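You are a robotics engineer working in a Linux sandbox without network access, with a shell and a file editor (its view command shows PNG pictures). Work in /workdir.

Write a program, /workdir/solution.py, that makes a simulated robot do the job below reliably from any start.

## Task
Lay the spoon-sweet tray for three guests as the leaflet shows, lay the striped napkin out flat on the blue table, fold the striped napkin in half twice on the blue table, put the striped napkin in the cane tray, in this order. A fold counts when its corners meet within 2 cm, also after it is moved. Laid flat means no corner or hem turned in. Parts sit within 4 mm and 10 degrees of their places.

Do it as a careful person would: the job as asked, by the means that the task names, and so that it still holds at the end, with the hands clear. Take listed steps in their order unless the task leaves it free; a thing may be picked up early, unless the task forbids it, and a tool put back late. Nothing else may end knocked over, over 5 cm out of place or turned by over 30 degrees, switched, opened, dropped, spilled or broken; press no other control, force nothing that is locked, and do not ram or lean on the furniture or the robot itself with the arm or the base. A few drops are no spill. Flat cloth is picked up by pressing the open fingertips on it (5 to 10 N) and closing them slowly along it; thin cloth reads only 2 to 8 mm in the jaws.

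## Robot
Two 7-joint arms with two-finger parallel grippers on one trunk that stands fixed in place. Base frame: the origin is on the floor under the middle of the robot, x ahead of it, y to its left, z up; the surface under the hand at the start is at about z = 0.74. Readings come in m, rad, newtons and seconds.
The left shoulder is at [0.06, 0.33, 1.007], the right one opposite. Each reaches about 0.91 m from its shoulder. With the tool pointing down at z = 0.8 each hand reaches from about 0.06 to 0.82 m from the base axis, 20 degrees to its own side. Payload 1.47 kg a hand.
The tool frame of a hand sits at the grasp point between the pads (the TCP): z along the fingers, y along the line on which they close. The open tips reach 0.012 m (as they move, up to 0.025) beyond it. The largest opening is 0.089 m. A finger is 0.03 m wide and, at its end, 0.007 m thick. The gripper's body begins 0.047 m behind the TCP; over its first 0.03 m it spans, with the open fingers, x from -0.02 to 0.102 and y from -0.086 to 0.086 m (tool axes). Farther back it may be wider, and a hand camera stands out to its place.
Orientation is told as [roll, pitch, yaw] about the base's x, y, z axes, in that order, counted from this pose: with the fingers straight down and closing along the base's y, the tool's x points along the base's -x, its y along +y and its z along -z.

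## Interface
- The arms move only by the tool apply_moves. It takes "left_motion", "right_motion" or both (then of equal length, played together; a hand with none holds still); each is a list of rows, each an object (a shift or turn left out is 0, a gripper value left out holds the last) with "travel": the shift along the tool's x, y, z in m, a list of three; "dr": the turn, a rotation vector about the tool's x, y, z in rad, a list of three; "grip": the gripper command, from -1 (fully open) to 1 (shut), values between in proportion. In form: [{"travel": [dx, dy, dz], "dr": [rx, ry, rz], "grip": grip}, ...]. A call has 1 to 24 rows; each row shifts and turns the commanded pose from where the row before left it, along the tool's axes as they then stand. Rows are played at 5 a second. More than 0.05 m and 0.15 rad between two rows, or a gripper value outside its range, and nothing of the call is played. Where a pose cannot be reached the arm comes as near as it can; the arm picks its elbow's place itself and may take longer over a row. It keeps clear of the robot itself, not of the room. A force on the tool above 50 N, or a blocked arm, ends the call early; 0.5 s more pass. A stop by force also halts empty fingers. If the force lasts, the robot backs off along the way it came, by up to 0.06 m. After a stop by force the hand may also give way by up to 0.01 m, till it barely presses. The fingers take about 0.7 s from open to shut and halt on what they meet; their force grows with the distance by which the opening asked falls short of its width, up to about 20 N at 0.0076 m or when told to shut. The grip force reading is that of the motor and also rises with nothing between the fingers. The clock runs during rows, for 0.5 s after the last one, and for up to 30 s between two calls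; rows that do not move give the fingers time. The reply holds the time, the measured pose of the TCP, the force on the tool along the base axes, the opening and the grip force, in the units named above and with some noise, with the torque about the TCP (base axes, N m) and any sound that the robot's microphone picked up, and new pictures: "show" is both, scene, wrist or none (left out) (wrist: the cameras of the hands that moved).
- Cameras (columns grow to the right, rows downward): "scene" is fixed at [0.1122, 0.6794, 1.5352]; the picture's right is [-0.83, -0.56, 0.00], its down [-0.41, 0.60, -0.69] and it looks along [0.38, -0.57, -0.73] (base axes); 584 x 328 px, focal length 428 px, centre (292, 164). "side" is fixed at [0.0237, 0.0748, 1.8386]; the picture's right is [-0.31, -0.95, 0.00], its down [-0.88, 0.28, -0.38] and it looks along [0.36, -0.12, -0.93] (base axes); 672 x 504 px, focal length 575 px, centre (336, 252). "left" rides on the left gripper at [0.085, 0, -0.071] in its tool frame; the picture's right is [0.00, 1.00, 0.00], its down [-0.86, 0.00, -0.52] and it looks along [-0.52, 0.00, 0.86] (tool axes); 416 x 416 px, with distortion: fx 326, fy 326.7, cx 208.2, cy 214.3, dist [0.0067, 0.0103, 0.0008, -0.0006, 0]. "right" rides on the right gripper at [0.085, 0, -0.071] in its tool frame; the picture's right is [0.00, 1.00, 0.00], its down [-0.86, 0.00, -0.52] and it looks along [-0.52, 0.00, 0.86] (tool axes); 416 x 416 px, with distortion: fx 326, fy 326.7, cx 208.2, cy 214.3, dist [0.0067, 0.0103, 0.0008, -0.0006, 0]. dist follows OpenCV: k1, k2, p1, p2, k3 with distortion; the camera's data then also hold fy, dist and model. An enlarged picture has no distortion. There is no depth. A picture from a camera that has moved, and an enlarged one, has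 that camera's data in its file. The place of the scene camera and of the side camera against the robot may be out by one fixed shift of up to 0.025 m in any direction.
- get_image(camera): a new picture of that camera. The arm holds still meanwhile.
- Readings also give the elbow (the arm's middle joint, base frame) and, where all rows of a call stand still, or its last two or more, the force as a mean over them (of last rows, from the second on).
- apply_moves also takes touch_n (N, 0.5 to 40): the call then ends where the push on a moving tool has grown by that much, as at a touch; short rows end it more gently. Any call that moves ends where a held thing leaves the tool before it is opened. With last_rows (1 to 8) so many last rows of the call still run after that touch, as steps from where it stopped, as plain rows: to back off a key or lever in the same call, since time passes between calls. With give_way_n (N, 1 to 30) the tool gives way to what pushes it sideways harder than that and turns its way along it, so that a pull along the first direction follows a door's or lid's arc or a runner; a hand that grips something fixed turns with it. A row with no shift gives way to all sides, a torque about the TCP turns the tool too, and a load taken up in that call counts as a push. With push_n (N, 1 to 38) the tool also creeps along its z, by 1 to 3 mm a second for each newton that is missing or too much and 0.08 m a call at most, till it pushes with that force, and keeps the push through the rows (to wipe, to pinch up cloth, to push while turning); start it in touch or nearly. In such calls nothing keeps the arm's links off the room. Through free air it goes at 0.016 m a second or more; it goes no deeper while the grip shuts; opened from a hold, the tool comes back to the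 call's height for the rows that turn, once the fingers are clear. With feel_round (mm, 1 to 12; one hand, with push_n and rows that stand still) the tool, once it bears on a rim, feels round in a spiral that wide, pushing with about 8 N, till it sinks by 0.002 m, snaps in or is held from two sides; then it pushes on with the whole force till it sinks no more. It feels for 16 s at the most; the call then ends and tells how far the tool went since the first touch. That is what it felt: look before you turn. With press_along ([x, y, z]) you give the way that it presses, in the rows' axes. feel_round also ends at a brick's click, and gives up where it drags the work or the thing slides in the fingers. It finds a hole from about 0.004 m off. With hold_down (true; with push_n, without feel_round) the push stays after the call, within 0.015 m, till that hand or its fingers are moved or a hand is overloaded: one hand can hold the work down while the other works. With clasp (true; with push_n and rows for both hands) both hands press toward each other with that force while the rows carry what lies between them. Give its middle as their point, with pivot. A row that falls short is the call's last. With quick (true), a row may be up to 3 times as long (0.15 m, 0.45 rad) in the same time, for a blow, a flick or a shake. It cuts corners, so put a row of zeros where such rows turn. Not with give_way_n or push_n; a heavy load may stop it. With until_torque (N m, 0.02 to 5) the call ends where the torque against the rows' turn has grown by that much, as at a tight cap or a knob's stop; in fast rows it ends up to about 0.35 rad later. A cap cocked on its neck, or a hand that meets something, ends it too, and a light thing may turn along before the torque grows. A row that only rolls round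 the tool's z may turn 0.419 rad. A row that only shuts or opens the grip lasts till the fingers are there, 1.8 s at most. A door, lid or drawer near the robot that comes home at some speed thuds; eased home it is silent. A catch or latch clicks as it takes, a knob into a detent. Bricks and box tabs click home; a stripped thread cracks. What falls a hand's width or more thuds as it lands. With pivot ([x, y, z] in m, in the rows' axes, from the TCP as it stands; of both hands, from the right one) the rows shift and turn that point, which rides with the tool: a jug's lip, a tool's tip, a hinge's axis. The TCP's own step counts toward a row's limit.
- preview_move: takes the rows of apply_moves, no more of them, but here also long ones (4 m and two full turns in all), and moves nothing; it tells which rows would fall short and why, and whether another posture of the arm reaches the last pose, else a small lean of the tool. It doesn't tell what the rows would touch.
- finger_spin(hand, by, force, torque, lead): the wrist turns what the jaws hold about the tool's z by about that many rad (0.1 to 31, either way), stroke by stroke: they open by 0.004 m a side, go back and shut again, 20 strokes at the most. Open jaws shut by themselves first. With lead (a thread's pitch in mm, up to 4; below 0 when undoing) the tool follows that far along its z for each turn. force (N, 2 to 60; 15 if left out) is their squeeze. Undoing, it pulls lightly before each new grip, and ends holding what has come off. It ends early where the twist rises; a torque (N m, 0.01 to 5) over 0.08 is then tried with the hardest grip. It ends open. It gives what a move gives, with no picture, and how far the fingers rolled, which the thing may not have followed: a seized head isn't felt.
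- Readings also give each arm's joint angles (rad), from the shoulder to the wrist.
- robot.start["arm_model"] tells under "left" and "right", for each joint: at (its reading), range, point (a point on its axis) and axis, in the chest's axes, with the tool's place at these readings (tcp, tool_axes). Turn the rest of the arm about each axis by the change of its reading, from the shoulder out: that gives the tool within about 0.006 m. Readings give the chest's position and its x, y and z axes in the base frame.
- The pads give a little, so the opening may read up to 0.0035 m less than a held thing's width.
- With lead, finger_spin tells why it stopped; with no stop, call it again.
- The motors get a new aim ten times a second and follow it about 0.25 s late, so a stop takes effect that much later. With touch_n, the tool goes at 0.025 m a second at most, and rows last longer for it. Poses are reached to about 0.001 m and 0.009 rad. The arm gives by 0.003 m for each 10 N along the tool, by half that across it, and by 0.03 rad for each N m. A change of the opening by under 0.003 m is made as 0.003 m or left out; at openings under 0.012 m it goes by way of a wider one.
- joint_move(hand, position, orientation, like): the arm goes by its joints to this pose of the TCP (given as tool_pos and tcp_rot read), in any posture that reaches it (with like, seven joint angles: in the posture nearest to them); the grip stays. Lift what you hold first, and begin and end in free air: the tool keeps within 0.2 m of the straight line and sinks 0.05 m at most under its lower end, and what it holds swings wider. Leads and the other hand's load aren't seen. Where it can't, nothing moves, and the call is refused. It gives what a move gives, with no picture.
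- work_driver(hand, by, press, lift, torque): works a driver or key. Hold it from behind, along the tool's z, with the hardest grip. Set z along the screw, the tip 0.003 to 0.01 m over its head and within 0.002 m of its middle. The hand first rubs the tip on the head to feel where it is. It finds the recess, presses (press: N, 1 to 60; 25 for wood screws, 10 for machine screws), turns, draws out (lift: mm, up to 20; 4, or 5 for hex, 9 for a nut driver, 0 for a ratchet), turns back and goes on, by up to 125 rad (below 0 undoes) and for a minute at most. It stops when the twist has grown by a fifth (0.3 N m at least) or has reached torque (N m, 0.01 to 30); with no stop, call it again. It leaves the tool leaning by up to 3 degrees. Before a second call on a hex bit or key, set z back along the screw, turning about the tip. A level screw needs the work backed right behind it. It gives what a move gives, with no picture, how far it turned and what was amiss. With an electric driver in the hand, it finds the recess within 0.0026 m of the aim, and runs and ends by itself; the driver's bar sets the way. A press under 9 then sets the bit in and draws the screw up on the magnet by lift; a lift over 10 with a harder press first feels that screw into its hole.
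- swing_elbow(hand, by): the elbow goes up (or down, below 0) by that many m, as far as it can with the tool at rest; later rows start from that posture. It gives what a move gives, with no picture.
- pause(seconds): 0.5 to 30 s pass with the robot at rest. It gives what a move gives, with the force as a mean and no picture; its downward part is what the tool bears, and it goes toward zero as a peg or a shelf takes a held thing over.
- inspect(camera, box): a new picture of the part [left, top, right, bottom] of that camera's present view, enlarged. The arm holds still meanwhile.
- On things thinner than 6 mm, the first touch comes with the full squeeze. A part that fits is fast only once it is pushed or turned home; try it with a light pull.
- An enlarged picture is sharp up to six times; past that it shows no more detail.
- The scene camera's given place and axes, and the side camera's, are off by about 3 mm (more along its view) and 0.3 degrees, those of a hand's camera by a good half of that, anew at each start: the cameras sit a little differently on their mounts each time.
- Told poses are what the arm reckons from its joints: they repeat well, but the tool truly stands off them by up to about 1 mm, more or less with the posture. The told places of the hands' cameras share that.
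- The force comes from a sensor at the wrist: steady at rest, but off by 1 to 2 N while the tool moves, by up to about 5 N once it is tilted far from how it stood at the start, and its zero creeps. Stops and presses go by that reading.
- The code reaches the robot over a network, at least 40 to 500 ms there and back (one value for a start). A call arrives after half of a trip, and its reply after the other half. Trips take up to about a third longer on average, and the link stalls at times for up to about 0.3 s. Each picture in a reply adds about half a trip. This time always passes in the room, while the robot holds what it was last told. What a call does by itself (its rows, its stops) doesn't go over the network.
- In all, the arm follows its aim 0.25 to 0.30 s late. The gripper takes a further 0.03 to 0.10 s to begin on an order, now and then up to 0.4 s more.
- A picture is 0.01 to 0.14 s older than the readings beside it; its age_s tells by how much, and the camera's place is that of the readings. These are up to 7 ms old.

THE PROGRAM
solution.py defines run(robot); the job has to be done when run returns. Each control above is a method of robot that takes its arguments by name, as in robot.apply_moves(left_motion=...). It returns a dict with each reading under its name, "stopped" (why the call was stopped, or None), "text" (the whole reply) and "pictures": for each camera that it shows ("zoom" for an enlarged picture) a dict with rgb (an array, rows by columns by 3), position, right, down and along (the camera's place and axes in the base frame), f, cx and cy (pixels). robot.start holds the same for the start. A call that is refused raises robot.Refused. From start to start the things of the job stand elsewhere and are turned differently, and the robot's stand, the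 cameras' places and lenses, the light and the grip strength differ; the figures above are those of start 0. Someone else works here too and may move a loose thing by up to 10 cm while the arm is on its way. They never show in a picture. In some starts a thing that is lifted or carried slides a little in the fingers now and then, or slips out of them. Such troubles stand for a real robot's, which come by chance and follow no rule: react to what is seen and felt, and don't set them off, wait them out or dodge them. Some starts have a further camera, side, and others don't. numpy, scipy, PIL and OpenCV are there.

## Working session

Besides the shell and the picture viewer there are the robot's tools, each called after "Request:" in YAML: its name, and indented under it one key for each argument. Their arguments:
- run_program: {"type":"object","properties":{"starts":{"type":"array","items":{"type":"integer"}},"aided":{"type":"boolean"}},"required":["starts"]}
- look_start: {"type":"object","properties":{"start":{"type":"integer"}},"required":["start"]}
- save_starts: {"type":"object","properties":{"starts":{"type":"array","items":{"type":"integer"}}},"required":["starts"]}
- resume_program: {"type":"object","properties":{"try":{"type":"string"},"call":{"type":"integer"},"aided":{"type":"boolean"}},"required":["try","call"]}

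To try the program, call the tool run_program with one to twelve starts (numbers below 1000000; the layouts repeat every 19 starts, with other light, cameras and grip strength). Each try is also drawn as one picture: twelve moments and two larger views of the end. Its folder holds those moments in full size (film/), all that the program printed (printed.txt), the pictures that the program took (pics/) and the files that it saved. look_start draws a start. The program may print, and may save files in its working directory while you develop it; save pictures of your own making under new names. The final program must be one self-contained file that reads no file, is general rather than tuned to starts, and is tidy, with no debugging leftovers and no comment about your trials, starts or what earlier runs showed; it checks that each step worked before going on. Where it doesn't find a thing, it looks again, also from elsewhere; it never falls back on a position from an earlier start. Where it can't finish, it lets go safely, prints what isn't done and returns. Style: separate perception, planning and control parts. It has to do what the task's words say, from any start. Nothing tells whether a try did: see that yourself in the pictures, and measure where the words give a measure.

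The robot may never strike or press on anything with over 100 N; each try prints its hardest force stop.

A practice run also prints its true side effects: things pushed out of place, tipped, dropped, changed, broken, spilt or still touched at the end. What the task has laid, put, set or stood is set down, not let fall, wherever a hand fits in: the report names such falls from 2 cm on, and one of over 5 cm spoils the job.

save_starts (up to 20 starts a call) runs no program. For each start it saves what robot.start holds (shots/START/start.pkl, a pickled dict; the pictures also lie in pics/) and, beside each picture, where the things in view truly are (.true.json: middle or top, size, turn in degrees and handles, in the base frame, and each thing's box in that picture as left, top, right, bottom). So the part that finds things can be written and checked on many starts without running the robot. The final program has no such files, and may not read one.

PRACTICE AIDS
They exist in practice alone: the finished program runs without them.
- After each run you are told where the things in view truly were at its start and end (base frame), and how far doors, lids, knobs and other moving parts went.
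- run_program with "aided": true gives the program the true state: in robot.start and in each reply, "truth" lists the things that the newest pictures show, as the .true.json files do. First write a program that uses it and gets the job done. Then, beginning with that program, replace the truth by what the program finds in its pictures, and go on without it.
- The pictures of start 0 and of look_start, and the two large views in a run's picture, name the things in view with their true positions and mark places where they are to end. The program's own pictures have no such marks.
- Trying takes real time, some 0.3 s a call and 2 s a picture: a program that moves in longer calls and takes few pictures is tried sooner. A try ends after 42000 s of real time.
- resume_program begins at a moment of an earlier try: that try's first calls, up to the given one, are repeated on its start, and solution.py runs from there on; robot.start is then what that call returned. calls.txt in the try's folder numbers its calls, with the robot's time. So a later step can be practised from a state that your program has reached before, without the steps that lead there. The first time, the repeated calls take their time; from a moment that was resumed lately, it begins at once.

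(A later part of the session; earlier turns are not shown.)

Request:
run_program:
  starts: [160,161,162,163,164,165,166,167,168,169,170,171]
  aided: true

```text
start 160: the program ran to its end; ended at 1180 s after 575 calls; force stops 0; side effects: none; picture: runs/031_start160/film.png
truly, at the start (base frame, m): serving tray middle [0.651, 0.208, 0.761], turned 82.0 degrees; guest glass middle [0.498, 0.275, 0.778], turned -64.0 degrees; sweet dish middle [0.382, 0.398, 0.756], turned -40.0 degrees; sweet fork middle [0.391, 0.26, 0.8], turned -105.0 degrees; guest glass middle [0.53, 0.426, 0.778], turned 120.0 degrees; sweet dish middle [0.522, 0.55, 0.756], turned -107.0 degrees; sweet fork middle [0.385, 0.236, 0.8], turned -105.0 degrees; guest glass middle [0.624, 0.441, 0.778], turned -11.0 degrees; sweet dish middle [0.485, 0.098, 0.756], turned -71.0 degrees; sweet fork middle [0.384, 0.212, 0.8], turned -105.0 degrees; fig sweet jar middle [0.729, 0.46, 0.774], turned -23.0 degrees; striped napkin middle [0.569, -0.094, 0.754], its own corners [[0.496, 0.003, 0.741], [0.505, -0.051, 0.741], [0.653, -0.157, 0.741], [0.675, -0.054, 0.741]], 32% lying open; blue table top [0.705, 0.1, 0.74], turned 90.0 degrees; cane tray top [0.46, -0.329, 0.745], turned 80.0 degrees; fork block middle [0.388, 0.236, 0.757], turned -105.0 degrees; cane tray middle [0.46, -0.329, 0.751], turned -100.0 degrees
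truly, at the end (base frame, m): serving tray middle [0.651, 0.208, 0.761], turned 82.0 degrees; guest glass middle [0.619, 0.239, 0.786], turned -112.0 degrees; sweet dish middle [0.68, 0.165, 0.764], turned -113.0 degrees; sweet fork middle [0.699, 0.301, 0.808], turned -98.0 degrees; guest glass middle [0.602, 0.11, 0.786], turned 41.0 degrees; sweet dish middle [0.672, 0.101, 0.764], turned 169.0 degrees; sweet fork middle [0.704, 0.326, 0.808], turned 82.0 degrees; guest glass middle [0.61, 0.174, 0.786], turned -89.0 degrees; sweet dish middle [0.689, 0.23, 0.764], turned -101.0 degrees; sweet fork middle [0.697, 0.278, 0.808], turned 82.0 degrees; fig sweet jar middle [0.628, 0.313, 0.782], turned -36.0 degrees; striped napkin middle [0.48, -0.092, 0.742], its own corners [[0.617, -0.232, 0.741], [0.353, -0.228, 0.741], [0.347, 0.044, 0.744], [0.616, 0.032, 0.743]], 95% lying open; blue table top [0.705, 0.1, 0.74], turned 90.0 degrees; cane tray top [0.462, -0.33, 0.745], turned 80.0 degrees

start 161: the program ran to its end; ended at 1463 s after 676 calls; force stops 0; side effects: none; picture: runs/031_start161/film.png
truly, at the start (base frame, m): serving tray middle [0.475, 0.11, 0.761], turned 83.0 degrees; guest glass middle [0.462, 0.503, 0.778], turned -168.0 degrees; sweet dish middle [0.505, 0.406, 0.756], turned -30.0 degrees; sweet fork middle [0.335, 0.031, 0.8], turned -97.0 degrees; guest glass middle [0.293, 0.155, 0.778], turned 68.0 degrees; sweet dish middle [0.29, 0.471, 0.756], turned 27.0 degrees; sweet fork middle [0.333, 0.007, 0.8], turned -97.0 degrees; guest glass middle [0.613, 0.295, 0.778], turned -95.0 degrees; sweet dish middle [0.257, 0.045, 0.756], turned -92.0 degrees; sweet fork middle [0.335, -0.017, 0.8],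 turned -97.0 degrees; fig sweet jar middle [0.344, 0.361, 0.774], turned -122.0 degrees; striped napkin middle [0.466, -0.163, 0.755], its own corners [[0.364, -0.108, 0.741], [0.402, -0.15, 0.741], [0.569, -0.194, 0.741], [0.53, -0.083, 0.741]], 31% lying open; blue table top [0.555, 0.0, 0.74], turned 90.0 degrees; cane tray top [0.455, -0.472, 0.745], turned 126.0 degrees; fork block middle [0.335, 0.007, 0.757], turned -97.0 degrees; leaflet middle [0.767, 0.158, 0.873], turned -94.0 degrees
truly, at the end (base frame, m): serving tray middle [0.475, 0.11, 0.761], turned 83.0 degrees; guest glass middle [0.427, 0.01, 0.786], turned 110.0 degrees; sweet dish middle [0.505, 0.065, 0.764], turned -101.0 degrees; sweet fork middle [0.523, 0.203, 0.808], turned 84.0 degrees; guest glass middle [0.442, 0.14, 0.786], turned 53.0 degrees; sweet dish middle [0.497, 0.001, 0.764], turned -65.0 degrees; sweet fork middle [0.521, 0.181, 0.808], turned -97.0 degrees; guest glass middle [0.435, 0.075, 0.786], turned -162.0 degrees; sweet dish middle [0.512, 0.132, 0.764], turned -74.0 degrees; sweet fork middle [0.526, 0.229, 0.808], turned -97.0 degrees; fig sweet jar middle [0.451, 0.215, 0.782], turned -138.0 degrees; striped napkin middle [0.386, -0.3, 0.746], its own corners [[0.576, -0.274, 0.743], [0.37, -0.39, 0.74], [0.272, -0.202, 0.741], [0.363, -0.407, 0.742]], 40% lying open; blue table top [0.555, 0.0, 0.74], turned 90.0 degrees; cane tray top [0.452, -0.469, 0.745], turned 125.0 degrees; cane tray middle [0.452, -0.469, 0.751], turned -55.0 degrees

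start 162: the program crashed; ended at 499 s after 344 calls; force stops 0; side effects: none; picture: runs/031_start162/film.png
truly, at the start (base frame, m): serving tray middle [0.49, 0.172, 0.761], turned 93.0 degrees; guest glass middle [0.345, 0.267, 0.778], turned -20.0 degrees; sweet dish middle [0.254, 0.487, 0.756], turned -87.0 degrees; sweet fork middle [0.326, 0.159, 0.8], turned -77.0 degrees; guest glass middle [0.367, 0.458, 0.778], turned -129.0 degrees; sweet dish middle [0.245, 0.258, 0.756], turned 72.0 degrees; sweet fork middle [0.332, 0.136, 0.8], turned -77.0 degrees; guest glass middle [0.669, 0.419, 0.778], turned 86.0 degrees; sweet dish middle [0.242, -0.049, 0.756], turned 64.0 degrees; sweet fork middle [0.342, 0.114, 0.8], turned -77.0 degrees; fig sweet jar middle [0.339, -0.063, 0.774], turned 80.0 degrees; striped napkin middle [0.462, -0.177, 0.755], its own corners [[0.355, -0.131, 0.741], [0.386, -0.174, 0.741], [0.557, -0.199, 0.741], [0.511, -0.081, 0.741]], 32% lying open; blue table top [0.555, 0.0, 0.74], turned 90.0 degrees; cane tray top [0.312, -0.421, 0.745], turned 85.0 degrees; fork block middle [0.334, 0.137, 0.757], turned -77.0 degrees; cane tray middle [0.312, -0.421, 0.751], turned -95.0 degrees
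truly, at the end (base frame, m): serving tray middle [0.49, 0.172, 0.761], turned 93.0 degrees; guest glass middle [0.454, 0.196, 0.786], turned -51.0 degrees; sweet dish middle [0.53, 0.07, 0.764], turned -174.0 degrees; sweet fork middle [0.52, 0.296, 0.808], turned 93.0 degrees; guest glass middle [0.46, 0.065, 0.786], turned 149.0 degrees; sweet dish middle [0.524, 0.198, 0.764], turned 140.0 degrees; sweet fork middle [0.523, 0.248, 0.808], turned -87.0 degrees; guest glass middle [0.458, 0.13, 0.786], turned 19.0 degrees; sweet dish middle [0.528, 0.134, 0.764], turned 83.0 degrees; sweet fork middle [0.524, 0.272, 0.808], turned -87.0 degrees; fig sweet jar middle [0.45, 0.27, 0.782], turned 128.0 degrees; striped napkin middle [0.462, -0.177, 0.755], its own corners [[0.355, -0.131, 0.741], [0.386, -0.174, 0.741], [0.557, -0.199, 0.741], [0.511, -0.081, 0.741]], 32% lying open; blue table top [0.555, 0.0, 0.74], turned 90.0 degrees; cane tray top [0.312, -0.421, 0.745], turned 85.0 degrees; cane tray middle [0.312, -0.421, 0.751], turned -95.0 degrees
Traceback (most recent call last):
  File "solution.py", line 1837, in run
    _SPY.append(Spy(robot)); return _run(_SPY[0])
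                                    ~~~~^^^^^^^^^
  File "solution.py", line 1774, in run
    try: NapkinFolder(B).tidy_away(); note('ALL DONE')
         ~~~~~~~~~~~~~~~~~~~~~~~~~^^
  File "solution.py", line 1526, in tidy_away
    self.make_room()
    ~~~~~~~~~~~~~~^^
  File "solution.py", line 1555, in make_room
    bench.calibrate("right", scene.basket)
    ~~~~~~~~~~~~~~~^^^^^^^^^^^^^^^^^^^^^^^
  File "solution.py", line 1302, in calibrate
    for pose in calibration_poses(hand, tray, self.scene.solids()):
                ~~~~~~~~~~~~~~~~~^^^^^^^^^^^^^^^^^^^^^^^^^^^^^^^^^
  File "solution.py", line 837, in calibration_poses
    return poses
           ^^^^^
UnboundLocalError: cannot access local variable 'poses' where it is not associated with a value

start 163: the program ran to its end; ended at 1399 s after 564 calls; force stops 0; side effects: none; picture: runs/031_start163/film.png
truly, at the start (base frame, m): serving tray middle [0.482, 0.072, 0.761], turned 94.0 degrees; guest glass middle [0.336, 0.218, 0.778], turned 171.0 degrees; sweet dish middle [0.223, 0.32, 0.756], turned 101.0 degrees; sweet fork middle [0.287, -0.017, 0.8], turned -121.0 degrees; guest glass middle [0.441, 0.291, 0.778], turned -178.0 degrees; sweet dish middle [0.2, 0.152, 0.756], turned 153.0 degrees; sweet fork middle [0.275, -0.037, 0.8], turned -121.0 degrees; guest glass middle [0.612, 0.31, 0.778], turned 138.0 degrees; sweet dish middle [0.249, -0.154, 0.756], turned 73.0 degrees; sweet fork middle [0.267, -0.061, 0.8], turned -121.0 degrees; fig sweet jar middle [0.335, 0.07, 0.774], turned -103.0 degrees; striped napkin middle [0.431, -0.24, 0.755], its own corners [[0.339, -0.176, 0.741], [0.362, -0.22, 0.741], [0.525, -0.277, 0.741], [0.466, -0.127, 0.741]],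 35% lying open; blue table top [0.555, -0.1, 0.74], turned 90.0 degrees; cane tray top [0.342, -0.549, 0.745], turned 101.0 degrees; fork block middle [0.277, -0.039, 0.757], turned -121.0 degrees; cane tray middle [0.342, -0.549, 0.751], turned -79.0 degrees
truly, at the end (base frame, m): serving tray middle [0.482, 0.072, 0.761], turned 94.0 degrees; guest glass middle [0.445, 0.094, 0.786], turned 148.0 degrees; sweet dish middle [0.223, 0.32, 0.756], turned 101.0 degrees; sweet fork middle [0.287, -0.017, 0.8], turned -121.0 degrees; guest glass middle [0.449, 0.029, 0.786], turned 123.0 degrees; sweet dish middle [0.514, 0.101, 0.764], turned 129.0 degrees; sweet fork middle [0.275, -0.037, 0.8], turned -121.0 degrees; guest glass middle [0.453, -0.035, 0.786], turned 86.0 degrees; sweet dish middle [0.519, 0.037, 0.764], turned 95.0 degrees; sweet fork middle [0.267, -0.061, 0.8], turned -121.0 degrees; fig sweet jar middle [0.438, 0.169, 0.782], turned -74.0 degrees; striped napkin middle [0.417, -0.231, 0.745], its own corners [[0.334, -0.282, 0.741], [0.339, -0.245, 0.741], [0.336, -0.23, 0.741], [0.326, -0.206, 0.741]], 30% lying open; blue table top [0.555, -0.1, 0.74], turned 90.0 degrees; cane tray top [0.345, -0.548, 0.745], turned 101.0 degrees; cane tray middle [0.345, -0.548, 0.751], turned -79.0 degrees

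start 164: the program ran to its end; ended at 1026 s after 523 calls; force stops 0; side effects: none; picture: runs/031_start164/film.png
truly, at the start (base frame, m): serving tray middle [0.576, 0.188, 0.761], turned -91.0 degrees; guest glass middle [0.485, 0.5, 0.778], turned 63.0 degrees; sweet dish middle [0.655, 0.618, 0.756], turned 164.0 degrees; sweet fork middle [0.331, 0.151, 0.8], turned -97.0 degrees; guest glass middle [0.347, 0.513, 0.778], turned -124.0 degrees; sweet dish middle [0.445, 0.378, 0.756], turned -93.0 degrees; sweet fork middle [0.328, 0.127, 0.8], turned -97.0 degrees; guest glass middle [0.449, 0.246, 0.778], turned 61.0 degrees; sweet dish middle [0.355, 0.366, 0.756], turned 163.0 degrees; sweet fork middle [0.33, 0.103, 0.8], turned -97.0 degrees; fig sweet jar middle [0.441, 0.144, 0.774], turned -108.0 degrees; striped napkin middle [0.508, -0.041, 0.756], its own corners [[0.399, 0.0, 0.741], [0.44, -0.036, 0.741], [0.592, -0.049, 0.741], [0.527, 0.047, 0.769]], 33% lying open; blue table top [0.655, 0.1, 0.74], turned 90.0 degrees; cane tray top [0.416, -0.315, 0.745], turned 100.0 degrees; fork block middle [0.331, 0.127, 0.757], turned -97.0 degrees; cane tray middle [0.416, -0.315, 0.751], turned -80.0 degrees
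truly, at the end (base frame, m): serving tray middle [0.576, 0.188, 0.761], turned -91.0 degrees; guest glass middle [0.614, 0.227, 0.786], turned -19.0 degrees; sweet dish middle [0.546, 0.294, 0.764], turned 84.0 degrees; sweet fork middle [0.538, 0.09, 0.808], turned 89.0 degrees; guest glass middle [0.616, 0.291, 0.786], turned 144.0 degrees; sweet dish middle [0.541, 0.162, 0.764], turned -150.0 degrees; sweet fork middle [0.537, 0.066, 0.808], turned -91.0 degrees; guest glass middle [0.612, 0.162, 0.786], turned 29.0 degrees; sweet dish middle [0.543, 0.227, 0.764], turned 107.0 degrees; sweet fork middle [0.538, 0.114, 0.808], turned -91.0 degrees; fig sweet jar middle [0.608, 0.086, 0.782], turned -104.0 degrees; striped napkin middle [0.406, -0.147, 0.752], its own corners [[0.324, -0.231, 0.744], [0.373, -0.127, 0.74], [0.352, -0.071, 0.741], [0.372, -0.088, 0.741]], 24% lying open; blue table top [0.655, 0.1, 0.74], turned 90.0 degrees; cane tray top [0.416, -0.314, 0.745], turned 100.0 degrees

start 165: the program ran to its end; ended at 1945 s after 818 calls; force stops 1, the hardest at 53 N; side effects: none; picture: runs/031_start165/film.png
truly, at the start (base frame, m): serving tray middle [0.46, 0.054, 0.761], turned -85.0 degrees; guest glass middle [0.29, 0.212, 0.778], turned -11.0 degrees; sweet dish middle [0.356, 0.381, 0.756], turned 0.0 degrees; sweet fork middle [0.235, -0.066, 0.8], turned -67.0 degrees; guest glass middle [0.612, 0.421, 0.778], turned -18.0 degrees; sweet dish middle [0.515, 0.477, 0.756], turned 86.0 degrees; sweet fork middle [0.244, -0.088, 0.8], turned -67.0 degrees; guest glass middle [0.473, 0.35, 0.778], turned 53.0 degrees; sweet dish middle [0.299, 0.076, 0.756], turned 1.0 degrees; sweet fork middle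 [0.258, -0.109, 0.8], turned -67.0 degrees; fig sweet jar middle [0.387, 0.279, 0.774], turned -122.0 degrees; striped napkin middle [0.386, -0.23, 0.754], its own corners [[0.285, -0.172, 0.742], [0.305, -0.214, 0.741], [0.479, -0.256, 0.741], [0.47, -0.152, 0.741]], 31% lying open; blue table top [0.555, -0.05, 0.74], turned 90.0 degrees; cane tray top [0.404, -0.491, 0.745], turned 56.0 degrees; fork block middle [0.246, -0.087, 0.757], turned -67.0 degrees
truly, at the end (base frame, m): serving tray middle [0.46, 0.054, 0.761], turned -85.0 degrees; guest glass middle [0.499, 0.033, 0.786], turned -25.0 degrees; sweet dish middle [0.356, 0.381, 0.756], turned 0.0 degrees; sweet fork middle [0.241, -0.064, 0.8], turned -67.0 degrees; guest glass middle [0.611, 0.281, 0.761], turned 26.0 degrees; sweet dish middle [0.515, 0.477, 0.756], turned 86.0 degrees; sweet fork middle [0.242, -0.086, 0.8], turned -68.0 degrees; guest glass middle [0.414, 0.275, 0.761], turned -49.0 degrees; sweet dish middle [0.299, 0.076, 0.756], turned 1.0 degrees; sweet fork middle [0.252, -0.112, 0.8], turned -67.0 degrees; fig sweet jar middle [0.506, -0.041, 0.782], turned -152.0 degrees; striped napkin middle [0.389, -0.283, 0.745], its own corners [[0.557, -0.367, 0.743], [0.461, -0.143, 0.749], [0.222, -0.23, 0.741], [0.32, -0.415, 0.743]], 81% lying open; blue table top [0.555, -0.05, 0.74], turned 90.0 degrees; cane tray top [0.404, -0.49, 0.745], turned 56.0 degrees; cane tray middle [0.404, -0.49, 0.751], turned -124.0 degrees

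start 166: the program ran to its end; ended at 1473 s after 579 calls; force stops 0; side effects: none; picture: runs/031_start166/film.png
truly, at the start (base frame, m): serving tray middle [0.49, 0.22, 0.761], turned -82.0 degrees; guest glass middle [0.333, 0.264, 0.778], turned 159.0 degrees; sweet dish middle [0.371, 0.656, 0.756], turned -76.0 degrees; sweet fork middle [0.226, 0.169, 0.8], turned -67.0 degrees; guest glass middle [0.384, 0.422, 0.778], turned -19.0 degrees; sweet dish middle [0.293, 0.362, 0.756], turned 50.0 degrees; sweet fork middle [0.235, 0.147, 0.8], turned -67.0 degrees; guest glass middle [0.479, 0.513, 0.778], turned -142.0 degrees; sweet dish middle [0.255, 0.276, 0.756], turned -90.0 degrees; sweet fork middle [0.25, 0.127, 0.8], turned -67.0 degrees; fig sweet jar middle [0.352, 0.046, 0.774], turned 79.0 degrees; striped napkin middle [0.408, -0.039, 0.755], its own corners [[0.292, -0.006, 0.747], [0.336, -0.038, 0.741], [0.518, -0.048, 0.741], [0.461, 0.059, 0.741]], 33% lying open; blue table top [0.555, 0.1, 0.74], turned 90.0 degrees; cane tray top [0.318, -0.269, 0.745], turned 84.0 degrees; cane tray middle [0.318, -0.269, 0.751], turned -96.0 degrees; fork block middle [0.238, 0.148, 0.757], turned -67.0 degrees
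truly, at the end (base frame, m): serving tray middle [0.49, 0.22, 0.761], turned -82.0 degrees; guest glass middle [0.529, 0.2, 0.786], turned 141.0 degrees; sweet dish middle [0.44, 0.321, 0.764], turned -167.0 degrees; sweet fork middle [0.464, 0.14, 0.808], turned -82.0 degrees; guest glass middle [0.52, 0.266, 0.786], turned -88.0 degrees; sweet dish middle [0.45, 0.256, 0.764], turned -81.0 degrees; sweet fork middle [0.471, 0.093, 0.808], turned -83.0 degrees; guest glass middle [0.51, 0.33, 0.786], turned 140.0 degrees; sweet dish middle [0.461, 0.191, 0.764], turned -103.0 degrees; sweet fork middle [0.468, 0.118, 0.808], turned -82.0 degrees; fig sweet jar middle [0.54, 0.128, 0.782], turned 102.0 degrees; striped napkin middle [0.376, -0.133, 0.748], its own corners [[0.469, -0.202, 0.741], [0.385, -0.025, 0.741], [0.359, -0.024, 0.741], [0.446, -0.197, 0.741]], 30% lying open; blue table top [0.555, 0.1, 0.74], turned 90.0 degrees; cane tray top [0.318, -0.273, 0.745], turned 84.0 degrees

start 167: the program ran to its end; ended at 1403 s after 609 calls; force stops 0; side effects: none; picture: runs/031_start167/film.png
truly, at the start (base frame, m): serving tray middle [0.658, 0.056, 0.761], turned -92.0 degrees; guest glass middle [0.807, 0.348, 0.778], turned -80.0 degrees; sweet dish middle [0.539, 0.336, 0.756], turned 100.0 degrees; sweet fork middle [0.41, 0.04, 0.8], turned -93.0 degrees; guest glass middle [0.536, 0.435, 0.778], turned 32.0 degrees; sweet dish middle [0.484, 0.045, 0.756], turned 100.0 degrees; sweet fork middle [0.408, 0.016, 0.8], turned -93.0 degrees; guest glass middle [0.484, 0.209, 0.778], turned -150.0 degrees; sweet dish middle [0.387, 0.223, 0.756], turned 50.0 degrees; sweet fork middle [0.413, -0.008, 0.8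], turned -93.0 degrees; fig sweet jar middle [0.619, 0.304, 0.774], turned 93.0 degrees; striped napkin middle [0.548, -0.224, 0.755], its own corners [[0.434, -0.187, 0.741], [0.478, -0.226, 0.741], [0.643, -0.228, 0.741], [0.606, -0.13, 0.741]], 31% lying open; blue table top [0.705, -0.05, 0.74], turned 90.0 degrees; cane tray top [0.561, -0.462, 0.745], turned 94.0 degrees; fork block middle [0.411, 0.016, 0.757], turned -93.0 degrees; cane tray middle [0.561, -0.462, 0.751], turned -86.0 degrees
truly, at the end (base frame, m): serving tray middle [0.658, 0.056, 0.761], turned -92.0 degrees; guest glass middle [0.807, 0.348, 0.778], turned -80.0 degrees; sweet dish middle [0.539, 0.336, 0.756], turned 100.0 degrees; sweet fork middle [0.41, 0.04, 0.8], turned -93.0 degrees; guest glass middle [0.536, 0.435, 0.778], turned 32.0 degrees; sweet dish middle [0.484, 0.045, 0.756], turned 100.0 degrees; sweet fork middle [0.408, 0.016, 0.8], turned -93.0 degrees; guest glass middle [0.484, 0.209, 0.778], turned -150.0 degrees; sweet dish middle [0.387, 0.223, 0.756], turned 50.0 degrees; sweet fork middle [0.413, -0.008, 0.8], turned -93.0 degrees; fig sweet jar middle [0.641, 0.256, 0.764], turned 21.0 degrees; striped napkin middle [0.459, -0.32, 0.75], its own corners [[0.461, -0.234, 0.741], [0.485, -0.245, 0.741], [0.395, -0.23, 0.747], [0.427, -0.255, 0.741]], 22% lying open; blue table top [0.705, -0.05, 0.74], turned 90.0 degrees; cane tray top [0.561, -0.463, 0.745], turned 94.0 degrees

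start 168: the program ran to its end; ended at 1563 s after 739 calls; force stops 0; side effects: none; picture: runs/031_start168/film.png
truly, at the start (base frame, m): serving tray middle [0.589, 0.185, 0.761], turned -93.0 degrees; guest glass middle [0.452, 0.305, 0.778], turned 138.0 degrees; sweet dish middle [0.389, 0.423, 0.756], turned 8.0 degrees; sweet fork middle [0.329, 0.05, 0.8], turned -51.0 degrees; guest glass middle [0.692, 0.42, 0.778], turned 90.0 degrees; sweet dish middle [0.332, 0.333, 0.756], turned -60.0 degrees; sweet fork middle [0.344, 0.031, 0.8], turned -51.0 degrees; guest glass middle [0.484, 0.424, 0.778], turned -129.0 degrees; sweet dish middle [0.37, 0.182, 0.756], turned -125.0 degrees; sweet fork middle [0.364, 0.016, 0.8], turned -51.0 degrees; fig sweet jar middle [0.46, 0.071, 0.774], turned 23.0 degrees; striped napkin middle [0.529, -0.149, 0.756], its own corners [[0.44, -0.086, 0.741], [0.468, -0.131, 0.741], [0.629, -0.192, 0.741], [0.577, -0.061, 0.741]], 31% lying open; blue table top [0.655, 0.05, 0.74], turned 90.0 degrees; cane tray top [0.509, -0.385, 0.745], turned 120.0 degrees; fork block middle [0.346, 0.033, 0.757], turned -51.0 degrees; leaflet middle [0.846, 0.157, 0.873], turned -97.0 degrees
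truly, at the end (base frame, m): serving tray middle [0.589, 0.185, 0.761], turned -93.0 degrees; guest glass middle [0.549, 0.27, 0.777], turned 178.0 degrees; sweet dish middle [0.389, 0.423, 0.756], turned 8.0 degrees; sweet fork middle [0.329, 0.05, 0.8], turned -51.0 degrees; guest glass middle [0.624, 0.158, 0.786], turned 29.0 degrees; sweet dish middle [0.332, 0.333, 0.756], turned -60.0 degrees; sweet fork middle [0.344, 0.031, 0.8], turned -51.0 degrees; guest glass middle [0.626, 0.224, 0.786], turned 158.0 degrees; sweet dish middle [0.37, 0.182, 0.756], turned -125.0 degrees; sweet fork middle [0.364, 0.016, 0.8], turned -51.0 degrees; fig sweet jar middle [0.62, 0.083, 0.782], turned 35.0 degrees; striped napkin middle [0.474, -0.162, 0.742], its own corners [[0.298, -0.09, 0.741], [0.538, -0.01, 0.741], [0.65, -0.241, 0.741], [0.404, -0.336, 0.741]], 93% lying open; blue table top [0.655, 0.05, 0.74], turned 90.0 degrees; cane tray top [0.51, -0.384, 0.745], turned 120.0 degrees

start 169: the program ran to its end; ended at 1201 s after 503 calls; force stops 0; side effects: none; picture: runs/031_start169/film.png
truly, at the start (base frame, m): serving tray middle [0.507, 0.156, 0.761], turned -95.0 degrees; guest glass middle [0.638, 0.519, 0.778], turned -131.0 degrees; sweet dish middle [0.284, 0.322, 0.756], turned -142.0 degrees; sweet fork middle [0.256, 0.06, 0.8], turned -107.0 degrees; guest glass middle [0.552, 0.442, 0.778], turned 3.0 degrees; sweet dish middle [0.427, 0.437, 0.756], turned -121.0 degrees; sweet fork middle [0.249, 0.037, 0.8], turned -107.0 degrees; guest glass middle [0.383, 0.543, 0.778], turned 5.0 degrees; sweet dish middle [0.269, 0.227, 0.756], turned 175.0 degrees; sweet fork middle [0.247, 0.013, 0.8], turned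 -107.0 degrees; fig sweet jar middle [0.368, 0.13, 0.774], turned 1.0 degrees; striped napkin middle [0.403, -0.171, 0.755], its own corners [[0.322, -0.084, 0.741], [0.347, -0.138, 0.741], [0.49, -0.233, 0.741], [0.5, -0.122, 0.741]], 31% lying open; blue table top [0.555, 0.0, 0.74], turned 90.0 degrees; cane tray top [0.396, -0.445, 0.745], turned 76.0 degrees; fork block middle [0.251, 0.036, 0.757], turned -107.0 degrees; leaflet middle [0.745, 0.095, 0.873], turned -90.0 degrees
truly, at the end (base frame, m): serving tray middle [0.545, 0.244, 0.761], turned -95.0 degrees; guest glass middle [0.585, 0.282, 0.786], turned 144.0 degrees; sweet dish middle [0.516, 0.288, 0.764], turned 83.0 degrees; sweet fork middle [0.502, 0.149, 0.808], turned 85.0 degrees; guest glass middle [0.579, 0.217, 0.786], turned -61.0 degrees; sweet dish middle [0.509, 0.222, 0.764], turned 170.0 degrees; sweet fork middle [0.499, 0.125, 0.808], turned -94.0 degrees; guest glass middle [0.589, 0.346, 0.786], turned 25.0 degrees; sweet dish middle [0.52, 0.353, 0.764], turned 64.0 degrees; sweet fork middle [0.503, 0.173, 0.808], turned -94.0 degrees; fig sweet jar middle [0.573, 0.142, 0.782], turned 13.0 degrees; striped napkin middle [0.477, -0.068, 0.741], its own corners [[0.613, 0.071, 0.741], [0.341, 0.068, 0.747], [0.34, -0.21, 0.743], [0.583, -0.188, 0.749]], 100% lying open; blue table top [0.555, 0.0, 0.74], turned 90.0 degrees; cane tray top [0.396, -0.445, 0.745], turned 76.0 degrees; cane tray middle [0.396, -0.445, 0.751], turned -104.0 degrees

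start 170: the program ran to its end; ended at 1681 s after 692 calls; force stops 0; side effects: none; picture: runs/031_start170/film.png
truly, at the start (base frame, m): serving tray middle [0.61, 0.044, 0.761], turned -83.0 degrees; guest glass middle [0.68, 0.445, 0.778], turned -64.0 degrees; sweet dish middle [0.379, 0.39, 0.756], turned -71.0 degrees; sweet fork middle [0.32, 0.073, 0.8], turned -84.0 degrees; guest glass middle [0.56, 0.486, 0.778], turned 107.0 degrees; sweet dish middle [0.408, 0.141, 0.756], turned -152.0 degrees; sweet fork middle [0.323, 0.049, 0.8], turned -84.0 degrees; guest glass middle [0.659, 0.363, 0.778], turned 64.0 degrees; sweet dish middle [0.45, 0.236, 0.756], turned -89.0 degrees; sweet fork middle [0.33, 0.026, 0.8], turned -84.0 degrees; fig sweet jar middle [0.553, 0.373, 0.774], turned 169.0 degrees; striped napkin middle [0.572, -0.213, 0.755], its own corners [[0.482, -0.139, 0.743], [0.51, -0.182, 0.741], [0.656, -0.252, 0.741], [0.622, -0.133, 0.741]], 30% lying open; blue table top [0.655, -0.05, 0.74], turned 90.0 degrees; cane tray top [0.582, -0.518, 0.745], turned 118.0 degrees; fork block middle [0.325, 0.049, 0.757], turned -84.0 degrees
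truly, at the end (base frame, m): serving tray middle [0.61, 0.044, 0.761], turned -83.0 degrees; guest glass middle [0.641, 0.087, 0.786], turned -127.0 degrees; sweet dish middle [0.565, 0.144, 0.764], turned -123.0 degrees; sweet fork middle [0.583, -0.034, 0.808], turned 88.0 degrees; guest glass middle [0.635, 0.153, 0.786], turned 39.0 degrees; sweet dish middle [0.579, 0.015, 0.764], turned -165.0 degrees; sweet fork middle [0.323, 0.049, 0.8], turned -84.0 degrees; guest glass middle [0.649, 0.023, 0.786], turned 26.0 degrees; sweet dish middle [0.572, 0.08, 0.764], turned -117.0 degrees; sweet fork middle [0.493, 0.035, 0.745], turned -88.0 degrees; fig sweet jar middle [0.659, -0.052, 0.782], turned 79.0 degrees; striped napkin middle [0.482, -0.304, 0.742], its own corners [[0.292, -0.263, 0.741], [0.514, -0.135, 0.741], [0.673, -0.346, 0.741], [0.442, -0.487, 0.741]], 98% lying open; blue table top [0.655, -0.05, 0.74], turned 90.0 degrees; cane tray top [0.582, -0.517, 0.745], turned 119.0 degrees

start 171: the program ran to its end; ended at 1210 s after 591 calls; force stops 0; side effects: none; picture: runs/031_start171/film.png
truly, at the start (base frame, m): serving tray middle [0.536, 0.117, 0.761], turned -98.0 degrees; guest glass middle [0.41, 0.405, 0.778], turned 129.0 degrees; sweet dish middle [0.271, 0.227, 0.756], turned 111.0 degrees; sweet fork middle [0.344, 0.09, 0.8], turned -78.0 degrees; guest glass middle [0.54, 0.428, 0.778], turned 31.0 degrees; sweet dish middle [0.361, 0.3, 0.756], turned -75.0 degrees; sweet fork middle [0.349, 0.066, 0.8], turned -78.0 degrees; guest glass middle [0.496, 0.326, 0.778], turned 56.0 degrees; sweet dish middle [0.449, -0.097, 0.756], turned -111.0 degrees; sweet fork middle [0.359, 0.044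, 0.8], turned -78.0 degrees; fig sweet jar middle [0.374, 0.199, 0.774], turned 131.0 degrees; striped napkin middle [0.468, -0.205, 0.755], its own corners [[0.357, -0.154, 0.741], [0.399, -0.19, 0.741], [0.548, -0.212, 0.741], [0.526, -0.111, 0.742]], 32% lying open; blue table top [0.605, -0.05, 0.74], turned 90.0 degrees; cane tray top [0.466, -0.45, 0.745], turned 128.0 degrees; cane tray middle [0.466, -0.45, 0.751], turned -52.0 degrees; fork block middle [0.352, 0.067, 0.757], turned -78.0 degrees
truly, at the end (base frame, m): serving tray middle [0.536, 0.117, 0.761], turned -98.0 degrees; guest glass middle [0.586, 0.217, 0.786], turned 51.0 degrees; sweet dish middle [0.518, 0.226, 0.764], turned -3.0 degrees; sweet fork middle [0.49, 0.047, 0.808], turned 82.0 degrees; guest glass middle [0.577, 0.153, 0.786], turned -47.0 degrees; sweet dish middle [0.508, 0.162, 0.765], turned -132.0 degrees; sweet fork middle [0.484, 0.0, 0.808], turned -98.0 degrees; guest glass middle [0.569, 0.089, 0.786], turned 3.0 degrees; sweet dish middle [0.501, 0.097, 0.764], turned -119.0 degrees; sweet fork middle [0.488, 0.024, 0.808], turned -98.0 degrees; fig sweet jar middle [0.559, 0.014, 0.782], turned 123.0 degrees; striped napkin middle [0.436, -0.241, 0.744], its own corners [[0.27, -0.145, 0.748], [0.388, -0.343, 0.741], [0.589, -0.323, 0.746], [0.521, -0.103, 0.741]], 78% lying open; blue table top [0.605, -0.05, 0.74], turned 90.0 degrees; cane tray middle [0.465, -0.45, 0.751], turned -51.0 degrees
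```

```bash
cd /workdir; cat dev/cs.sh; cat dev/sum.sh; for s in 160 161 164 166; do echo "=== $s"; grep -E "^(VARIANT|TROUBLE|TRAY DONE|SETBACK|SNAP|FOLD|STOW|TUG|PINCH|SPAN|ALL|UNWIND|TRACE)" runs/031_start$s/log.txt | cut -c1-170; done
```

```text
for d in "$@"; do echo "== $d"; grep -v "^  #\|refresh\|^survey\|^SNAP hang\|^RIM\|^EDGE\|^TUG" $d/log.txt | sed "s/'left'/L/;s/'right'/R/;s/SNAP view/V/;s/share //" | awk '/^V|^FOLD|^VARIANT/{printf "\n%s ", $0; next} {printf "| %s ", $0}' | cut -c1-${W:-210}; echo; done
for d in "$@"; do echo "== $d"; grep -h "DOWN\|SETBACK" $d/log.txt | sed 's/\[[^]]*\]//' | awk '/^DOWN/{printf "%s%.1f ", ($3==0?" "substr($2,1,1)":":""), $4*1000; next} {sub("SETBACK ",""); printf "[%s] ", $0}' | cut -c1-700; echo; done
=== 160
VARIANT {'tilt': 0.5, 'tug': False, 'apart': 0.0, 'rounds': 14}
TRAY DONE 285
UNWIND right [-0.115, 0.01, 0.524, 1.756, -0.005, 1.031, 0.005]
SNAP view 310 share 0.34 mis [134, 113, 54] T 0.32 [55, 182, 105, 188, 224, 170] z [1 1 1 1]
PINCH {'right': 0.0031, 'left': 0.0025} 0.0014
SPAN 0.1316 0.1337 2.6783
SNAP view 327 share 0.47 mis [130, 35, 105] T 0.44 [143, 227, 114, 241, 245, 286] z [1 6 1 1]
PINCH {'right': 0.002, 'left': 0.0045} 0.0202
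SPAN 0.2285 0.2731 1.8505
UNWIND left [-0.515, -0.473, -0.353, 2.082, -0.157, 1.504, 0.134]
UNWIND right [0.473, -0.283, 0.031, 2.061, 0.0, 1.019, -0.002]
SNAP view 347 share 0.66 mis [141, 110, 122] T 0.62 [230, 218, 31, 253, 263, 237] z [5 4 1 1]
PINCH {'right': 0.002, 'left': 0.002} 0.0173
SPAN 0.2135 0.2693 1.1501
SNAP view 365 share 0.88 mis [70, 134, 144] T 0.83 [271, 269, 161, 262, 298, 373] z [1 1 1 1]
PINCH {'right': 0.002, 'left': 0.002} 0.0195
SPAN 0.2515 0.2695 1.3507
SNAP view 382 share 0.99 mis [26, 134, 135] T 0.94 [271, 270, 267, 262, 373, 384] z [1 1 3 1]
PINCH {'right': 0.002, 'left': 0.002} 0.0172
SPAN 0.253 0.2671 1.5987
SNAP view 401 share 1.04 mis [9, 137, 138] T 0.98 [275, 274, 274, 271, 389, 385] z [4 1 2 1]
FOLD Line(0.479 -0.097 y1.56 s0.257 h0.100 t0.0) Line(0.483 -0.082 y1.56 s0.254 h0.008 t0.5) 0.0126
PINCH {'right': 0.002, 'left': 0.002} 0.0126
SNAP view 416 share 0.54 mis [136, 10, 145] T 0.51 [264, 32, 272, 7, 280, 257] z [ 1  1 15  2]
FOLD Line(0.482 -0.026 y-0.06 s0.127 h0.100 t0.0) Line(0.530 -0.027 y0.19 s0.124 h0.008 t-0.5) 0.0142
PINCH {'right': 0.0025, 'left': 0.002} 0.0142
UNWIND right [0.246, -0.291, 0.22, 2.058, 0.093, 1.023, -0.07]
SNAP view 431 share 0.31 mis [162, 131, 50] T 0.29 [65, 53, 12, 54, 65, 45] z [1 1 2 3]
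PINCH {'right': 0.002, 'left': 0.0036} 0.0039
SPAN 0.12 0.1242 1.5995
SNAP view 449 share 0.44 mis [189, 65, 149] T 0.42 [73, 248, 50, 236, 285, 198] z [20  1  3  5]
PINCH {'right': 0.002, 'left': 0.0017} 0.0179
SPAN 0.2379 0.2647 0.851
SNAP view 467 share 0.97 mis [23, 138, 141] T 0.92 [276, 269, 244, 275, 376, 376] z [1 1 1 7]
PINCH {'right': 0.002, 'left': 0.002} 0.0171
SPAN 0.2593 0.2642 1.3459
SNAP view 486 share 1.01 mis [16, 136, 137] T 0.94 [259, 273, 268, 266, 378, 376] z [1 1 8 2]
PINCH {'right': 0.002, 'left': 0.0031} 0.0183
SPAN 0.256 0.2566 2.095
SNAP view 504 share 1.00 mis [15, 131, 135] T 0.95 [268, 266, 257, 272, 374, 378] z [1 1 2 2]
PINCH {'right': 0.0039, 'left': 0.002} 0.0173
SPAN 0.2541 0.265 1.5954
SNAP view 526 share 1.00 mis [15, 128, 139] T 0.93 [259, 273, 265, 266, 374, 378] z [1 1 1 3]
PINCH {'right': 0.002, 'left': 0.0017} 0.0185
SPAN 0.2581 0.263 1.8448
SNAP view 543 share 0.95 mis [26, 132, 135] T 0.89 [270, 254, 255, 272, 364, 378] z [1 1 1 2]
PINCH {'right': 0.0025, 'left': 0.002} 0.0173
SPAN 0.2571 0.2596 1.9928
TROUBLE the napkin is not laid flat and folded
=== 161
VARIANT {'tilt': 0.5, 'tug': True, 'apart': 0.004, 'rounds': 14}
SETBACK it is not where it was
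SETBACK the jaws missed it
UNWIND left [-0.969, -0.452, -0.014, 2.089, -0.009, 1.494, -0.024]
TRAY DONE 371
UNWIND right [0.401, -0.393, -0.021, 2.157, -0.012, 1.038, 0.016]
SNAP view 386 share 0.33 mis [132, 132, 47] T 0.31 [57, 173, 118, 168, 222, 144] z [1 1 1 1]
TUG Tip(0.364 -0.111 t1.4 l0.27) Line(0.336 -0.310 y3.09 s0.000 h0.006 t0.0) 0.0193
PINCH {'right': 0.0029} 0.0193
SNAP view 400 share 0.36 mis [215, 80, 117] T 0.35 [104, 186, 137, 227, 259, 124] z [2 0 1 1]
PINCH {'right': 0.0029, 'left': 0.0016} 0.0163
SPAN 0.1771 0.2419 2.1228
UNWIND left [-1.004, -0.433, 0.009, 2.08, 0.005, 1.497, -0.042]
SNAP view 420 share 0.48 mis [169, 34, 133] T 0.45 [8, 265, 104, 216, 265, 214] z [12  8  1  1]
PINCH {'right': 0.0021, 'left': 0.0023} 0.0082
SPAN 0.2525 0.2751 0.1982
SNAP view 440 share 0.50 mis [154, 115, 162] T 0.48 [250, 247, 229, 258, 297, 23] z [1 1 3 5]
PINCH {'right': 0.0029, 'left': 0.0023} 0.0258
SPAN 0.2811 0.2767 0.0968
SNAP view 460 share 0.47 mis [153, 142, 161] T 0.46 [254, 243, 202, 254, 309, 41] z [1 1 1 5]
PINCH {'right': 0.0021, 'left': 0.0029} 0.0186
SPAN 0.2057 0.2064 2.5142
SNAP view 479 share 0.45 mis [165, 108, 167] T 0.43 [252, 242, 194, 233, 295, 50] z [1 1 1 0]
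PINCH {'right': 0.0021, 'left': 0.0031} 0.0193
SPAN 0.2 0.2046 0.681
SNAP view 498 share 0.44 mis [259, 124, 173] T 0.42 [252, 245, 196, 226, 281, 51] z [1 1 1 1]
PINCH {'right': 0.0023, 'left': 0.0088} -0.0002
TRACE short
TRACE short
SPAN 0.2718 0.2767 0.0282
UNWIND left [-0.522, -0.478, -0.351, 2.079, -0.161, 1.517, 0.131]
SNAP view 519 share 0.48 mis [247, 112, 180] T 0.46 [263, 248, 217, 259, 286, 32] z [1 4 1 1]
PINCH {'right': 0.0021, 'left': 0.0029} 0.0157
SPAN 0.2242 0.229 2.0515
UNWIND left [-1.021, -0.44, 0.023, 2.079, 0.009, 1.499, -0.045]
SNAP view 539 share 0.43 mis [234, 166, 166] T 0.41 [238, 232, 208, 229, 268, 24] z [1 1 3 1]
PINCH {'right': 0.0021, 'left': 0.0029} 0.0193
SPAN 0.2173 0.2216 1.9436
SNAP view 558 share 0.42 mis [209, 148, 170] T 0.4 [231, 220, 200, 213, 272, 25] z [1 1 4 1]
PINCH {'right': 0.0021, 'left': 0.0029} 0.0212
SPAN 0.2276 0.231 2.1888
SNAP view 578 share 0.39 mis [214, 138, 173] T 0.38 [211, 215, 193, 192, 273, 29] z [1 1 5 6]
PINCH {'right': 0.0029, 'left': 0.0029} 0.0212
SPAN 0.1891 0.1932 1.6918
SNAP view 598 share 0.39 mis [244, 148, 170] T 0.38 [221, 231, 208, 196, 287, 32] z [1 1 7 2]
PINCH {'right': 0.0031, 'left': 0.0047} 0.0082
TRACE short
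TRACE short
TRACE short
SPAN 0.2584 0.2744 0.2494
SNAP view 621 share 0.46 mis [182, 140, 206] T 0.45 [248, 223, 222, 263, 312, 16] z [2 0 1 3]
PINCH {'right': 0.0039, 'left': 0.0044} 0.0194
SPAN 0.1783 0.198 1.4167
UNWIND right [0.101, -0.67, 0.045, 2.349, 0.024, 1.119, -0.019]
SNAP view 644 share 0.43 mis [172, 104, 205] T 0.42 [239, 213, 220, 256, 312, 18] z [1 0 2 2]
PINCH {'right': 0.0039, 'left': 0.0047} 0.0189
SPAN 0.177 0.1853 1.162
TROUBLE the napkin is not laid flat and folded
=== 164
VARIANT {'tilt': 0.5, 'tug': True, 'apart': 0.0, 'rounds': 14}
TRAY DONE 263
UNWIND left [-0.681, -0.45, -0.237, 2.079, -0.099, 1.503, 0.066]
UNWIND right [0.471, -0.082, 0.077, 1.861, 0.003, 1.018, -0.005]
SNAP view 289 share 0.34 mis [144, 128, 56] T 0.33 [55, 153, 119, 139, 199, 123] z [ 1  1  1 29]
TUG Tip(0.398 -0.002 t1.6 l0.17) Line(0.365 -0.243 y3.30 s0.000 h0.006 t0.0) 0.0203
PINCH {'right': 0.0025} 0.0203
SNAP view 300 share 0.46 mis [151, 99, 84] T 0.44 [57, 209, 185, 218, 263, 193] z [15  1  1  1]
PINCH {'right': 0.0021, 'left': 0.0021} 0.0211
SPAN 0.2022 0.2208 1.3629
SNAP view 317 share 0.86 mis [55, 125, 139] T 0.81 [217, 226, 240, 275, 335, 340] z [1 3 1 1]
PINCH {'right': 0.0021, 'left': 0.0021} 0.0193
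SPAN 0.2599 0.2687 1.4918
SNAP view 335 share 1.03 mis [15, 132, 142] T 0.97 [267, 261, 260, 277, 374, 379] z [ 1  8 12  1]
PINCH {'right': 0.0021, 'left': 0.0021} 0.0201
SPAN 0.261 0.266 1.7017
SNAP view 352 share 1.03 mis [14, 134, 141] T 0.98 [270, 264, 258, 276, 378, 377] z [ 1  8 11  1]
PINCH {'right': 0.0021, 'left': 0.0021} 0.0206
SPAN 0.2525 0.2701 1.3921
SNAP view 369 share 1.04 mis [6, 138, 141] T 0.99 [271, 272, 273, 277, 389, 384] z [2 5 6 1]
FOLD Line(0.476 -0.171 y-1.20 s0.255 h0.100 t0.0) Line(0.454 -0.061 y-1.45 s0.252 h0.008 t0.5) 0.0094
PINCH {'right': 0.0021, 'left': 0.0021} 0.0094
UNWIND left [-0.513, -0.471, -0.354, 2.07, -0.162, 1.52, 0.134]
SNAP view 384 share 0.53 mis [135, 8, 143] T 0.51 [271, 10, 273, 4, 274, 270] z [ 3 11  1  1]
FOLD Line(0.457 -0.115 y0.14 s0.129 h0.100 t0.0) Line(0.519 -0.139 y0.14 s0.126 h0.008 t-0.5) 0.0086
PINCH {'right': 0.0021, 'left': 0.0025} 0.0086
UNWIND right [0.401, -0.394, -0.023, 2.154, -0.009, 1.038, -0.003]
SNAP view 401 share 0.30 mis [147, 136, 28] T 0.29 [14, 58, 37, 33, 48, 46] z [5 1 0 3]
PINCH {'right': 0.0, 'left': 0.0021} 0.0105
SETBACK the jaws missed it
SNAP view 415 share 0.29 mis [148, 141, 39] T 0.29 [20, 62, 30, 35, 44, 55] z [5 1 1 4]
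PINCH {'right': 0.0021, 'left': 0.0044} 0.0022
SPAN 0.1404 0.1488 0.9244
SNAP view 435 share 0.26 mis [200, 113, 65] T 0.26 [117, 58, 25, 154, 167, 38] z [2 0 3 1]
PINCH {'right': 0.0, 'left': 0.0} 0.0001
SETBACK the jaws missed it
SNAP view 449 share 0.27 mis [198, 116, 63] T 0.26 [125, 59, 25, 161, 173, 39] z [1 0 1 1]
PINCH {'right': 0.0, 'left': 0.0} -0.0001
SETBACK the jaws missed it
SNAP view 466 share 0.27 mis [199, 114, 64] T 0.26 [126, 59, 27, 161, 173, 38] z [2 0 1 1]
PINCH {'right': 0.0, 'left': 0.0} 0.0
SETBACK the jaws missed it
SNAP view 482 share 0.27 mis [200, 113, 65] T 0.26 [126, 59, 26, 162, 174, 39] z [1 0 1 1]
PINCH {'right': 0.0, 'left': 0.0} 0.0022
SETBACK the jaws missed it
SNAP view 497 share 0.27 mis [199, 115, 64] T 0.27 [128, 59, 26, 163, 175, 38] z [1 0 1 1]
PINCH {'right': 0.0, 'left': 0.0} 0.0015
SETBACK the jaws missed it
TROUBLE the napkin is not laid flat and folded
=== 166
VARIANT {'tilt': 0.5, 'tug': True, 'apart': 0.004, 'rounds': 14}
SETBACK it slipped in the fingers
UNWIND right [-0.515, -0.463, -0.353, 2.068, -0.159, 1.518, 0.115]
TRAY DONE 310
SNAP view 324 share 0.36 mis [126, 120, 51] T 0.33 [55, 182, 121, 181, 230, 158] z [7 1 1 1]
TUG Tip(0.290 -0.008 t1.4 l0.28) Line(0.341 -0.289 y3.25 s0.000 h0.006 t0.0) 0.0193
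PINCH {'right': 0.0023} 0.0193
SNAP view 335 share 0.42 mis [137, 117, 84] T 0.41 [81, 194, 191, 194, 269, 128] z [7 1 1 1]
PINCH {'right': 0.004, 'left': 0.002} 0.0167
SPAN 0.1822 0.2001 1.3447
UNWIND right [0.353, -0.52, -0.056, 2.248, -0.042, 1.073, 0.028]
SNAP view 356 share 0.74 mis [69, 108, 137] T 0.71 [147, 216, 274, 242, 351, 234] z [1 1 1 2]
PINCH {'right': 0.002, 'left': 0.002} 0.0165
SPAN 0.2552 0.2654 1.1653
UNWIND left [-0.675, -0.454, -0.236, 2.079, -0.101, 1.501, 0.075]
SNAP view 375 share 1.02 mis [9, 138, 144] T 0.97 [264, 273, 280, 267, 390, 377] z [1 1 1 3]
FOLD Line(0.461 -0.223 y0.45 s0.254 h0.100 t0.0) Line(0.407 -0.199 y0.95 s0.251 h0.008 t0.5) 0.0119
PINCH {'right': 0.0043, 'left': 0.002} 0.0119
UNWIND left [-1.014, -0.442, 0.017, 2.079, 0.003, 1.503, -0.04]
UNWIND right [0.197, -0.52, 0.059, 2.251, 0.051, 1.065, -0.04]
SNAP view 394 share 0.52 mis [149, 21, 145] T 0.5 [267, 28, 279, 25, 282, 266] z [1 1 1 1]
PINCH {'right': 0.0036, 'left': 0.004} 0.0246
SPAN 0.2582 0.2671 1.059
SNAP view 412 share 0.52 mis [151, 18, 146] T 0.5 [270, 27, 278, 25, 282, 268] z [2 1 1 1]
PINCH {'right': 0.0043, 'left': 0.004} 0.0212
SPAN 0.2612 0.2649 1.1928
SNAP view 430 share 0.52 mis [151, 19, 147] T 0.5 [271, 26, 278, 26, 283, 268] z [2 1 1 1]
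PINCH {'right': 0.004, 'left': 0.004} 0.0213
SPAN 0.2608 0.2632 1.2562
SNAP view 447 share 0.52 mis [151, 19, 146] T 0.5 [270, 26, 279, 26, 282, 269] z [2 1 1 1]
PINCH {'right': 0.004, 'left': 0.004} 0.0214
SPAN 0.2621 0.2638 1.7038
SNAP view 464 share 0.52 mis [150, 19, 146] T 0.5 [271, 26, 279, 26, 282, 269] z [2 1 1 1]
PINCH {'right': 0.004, 'left': 0.0043} 0.0215
SPAN 0.2634 0.2666 1.2126
SNAP view 482 share 0.52 mis [150, 18, 145] T 0.5 [271, 25, 279, 26, 282, 270] z [2 1 1 1]
PINCH {'right': 0.004, 'left': 0.004} 0.0215
SPAN 0.263 0.2649 1.2757
SNAP view 499 share 0.52 mis [150, 18, 145] T 0.5 [270, 26, 279, 26, 282, 269] z [2 1 1 1]
PINCH {'right': 0.0043, 'left': 0.004} 0.0215
SPAN 0.2626 0.266 0.9641
SNAP view 517 share 0.52 mis [140, 15, 143] T 0.5 [271, 26, 279, 26, 282, 270] z [2 1 1 1]
PINCH {'right': 0.0043, 'left': 0.004} 0.0216
SPAN 0.2626 0.2642 1.0768
SNAP view 535 share 0.52 mis [151, 19, 147] T 0.5 [271, 26, 279, 25, 282, 270] z [2 1 1 1]
PINCH {'right': 0.004, 'left': 0.004} 0.0215
SPAN 0.2643 0.2662 1.0778
SNAP view 552 share 0.52 mis [139, 17, 142] T 0.5 [271, 26, 279, 26, 282, 269] z [2 1 1 1]
PINCH {'right': 0.0036, 'left': 0.004} 0.0216
SPAN 0.2679 0.2703 1.2338
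TROUBLE the napkin is not laid flat and folded
```

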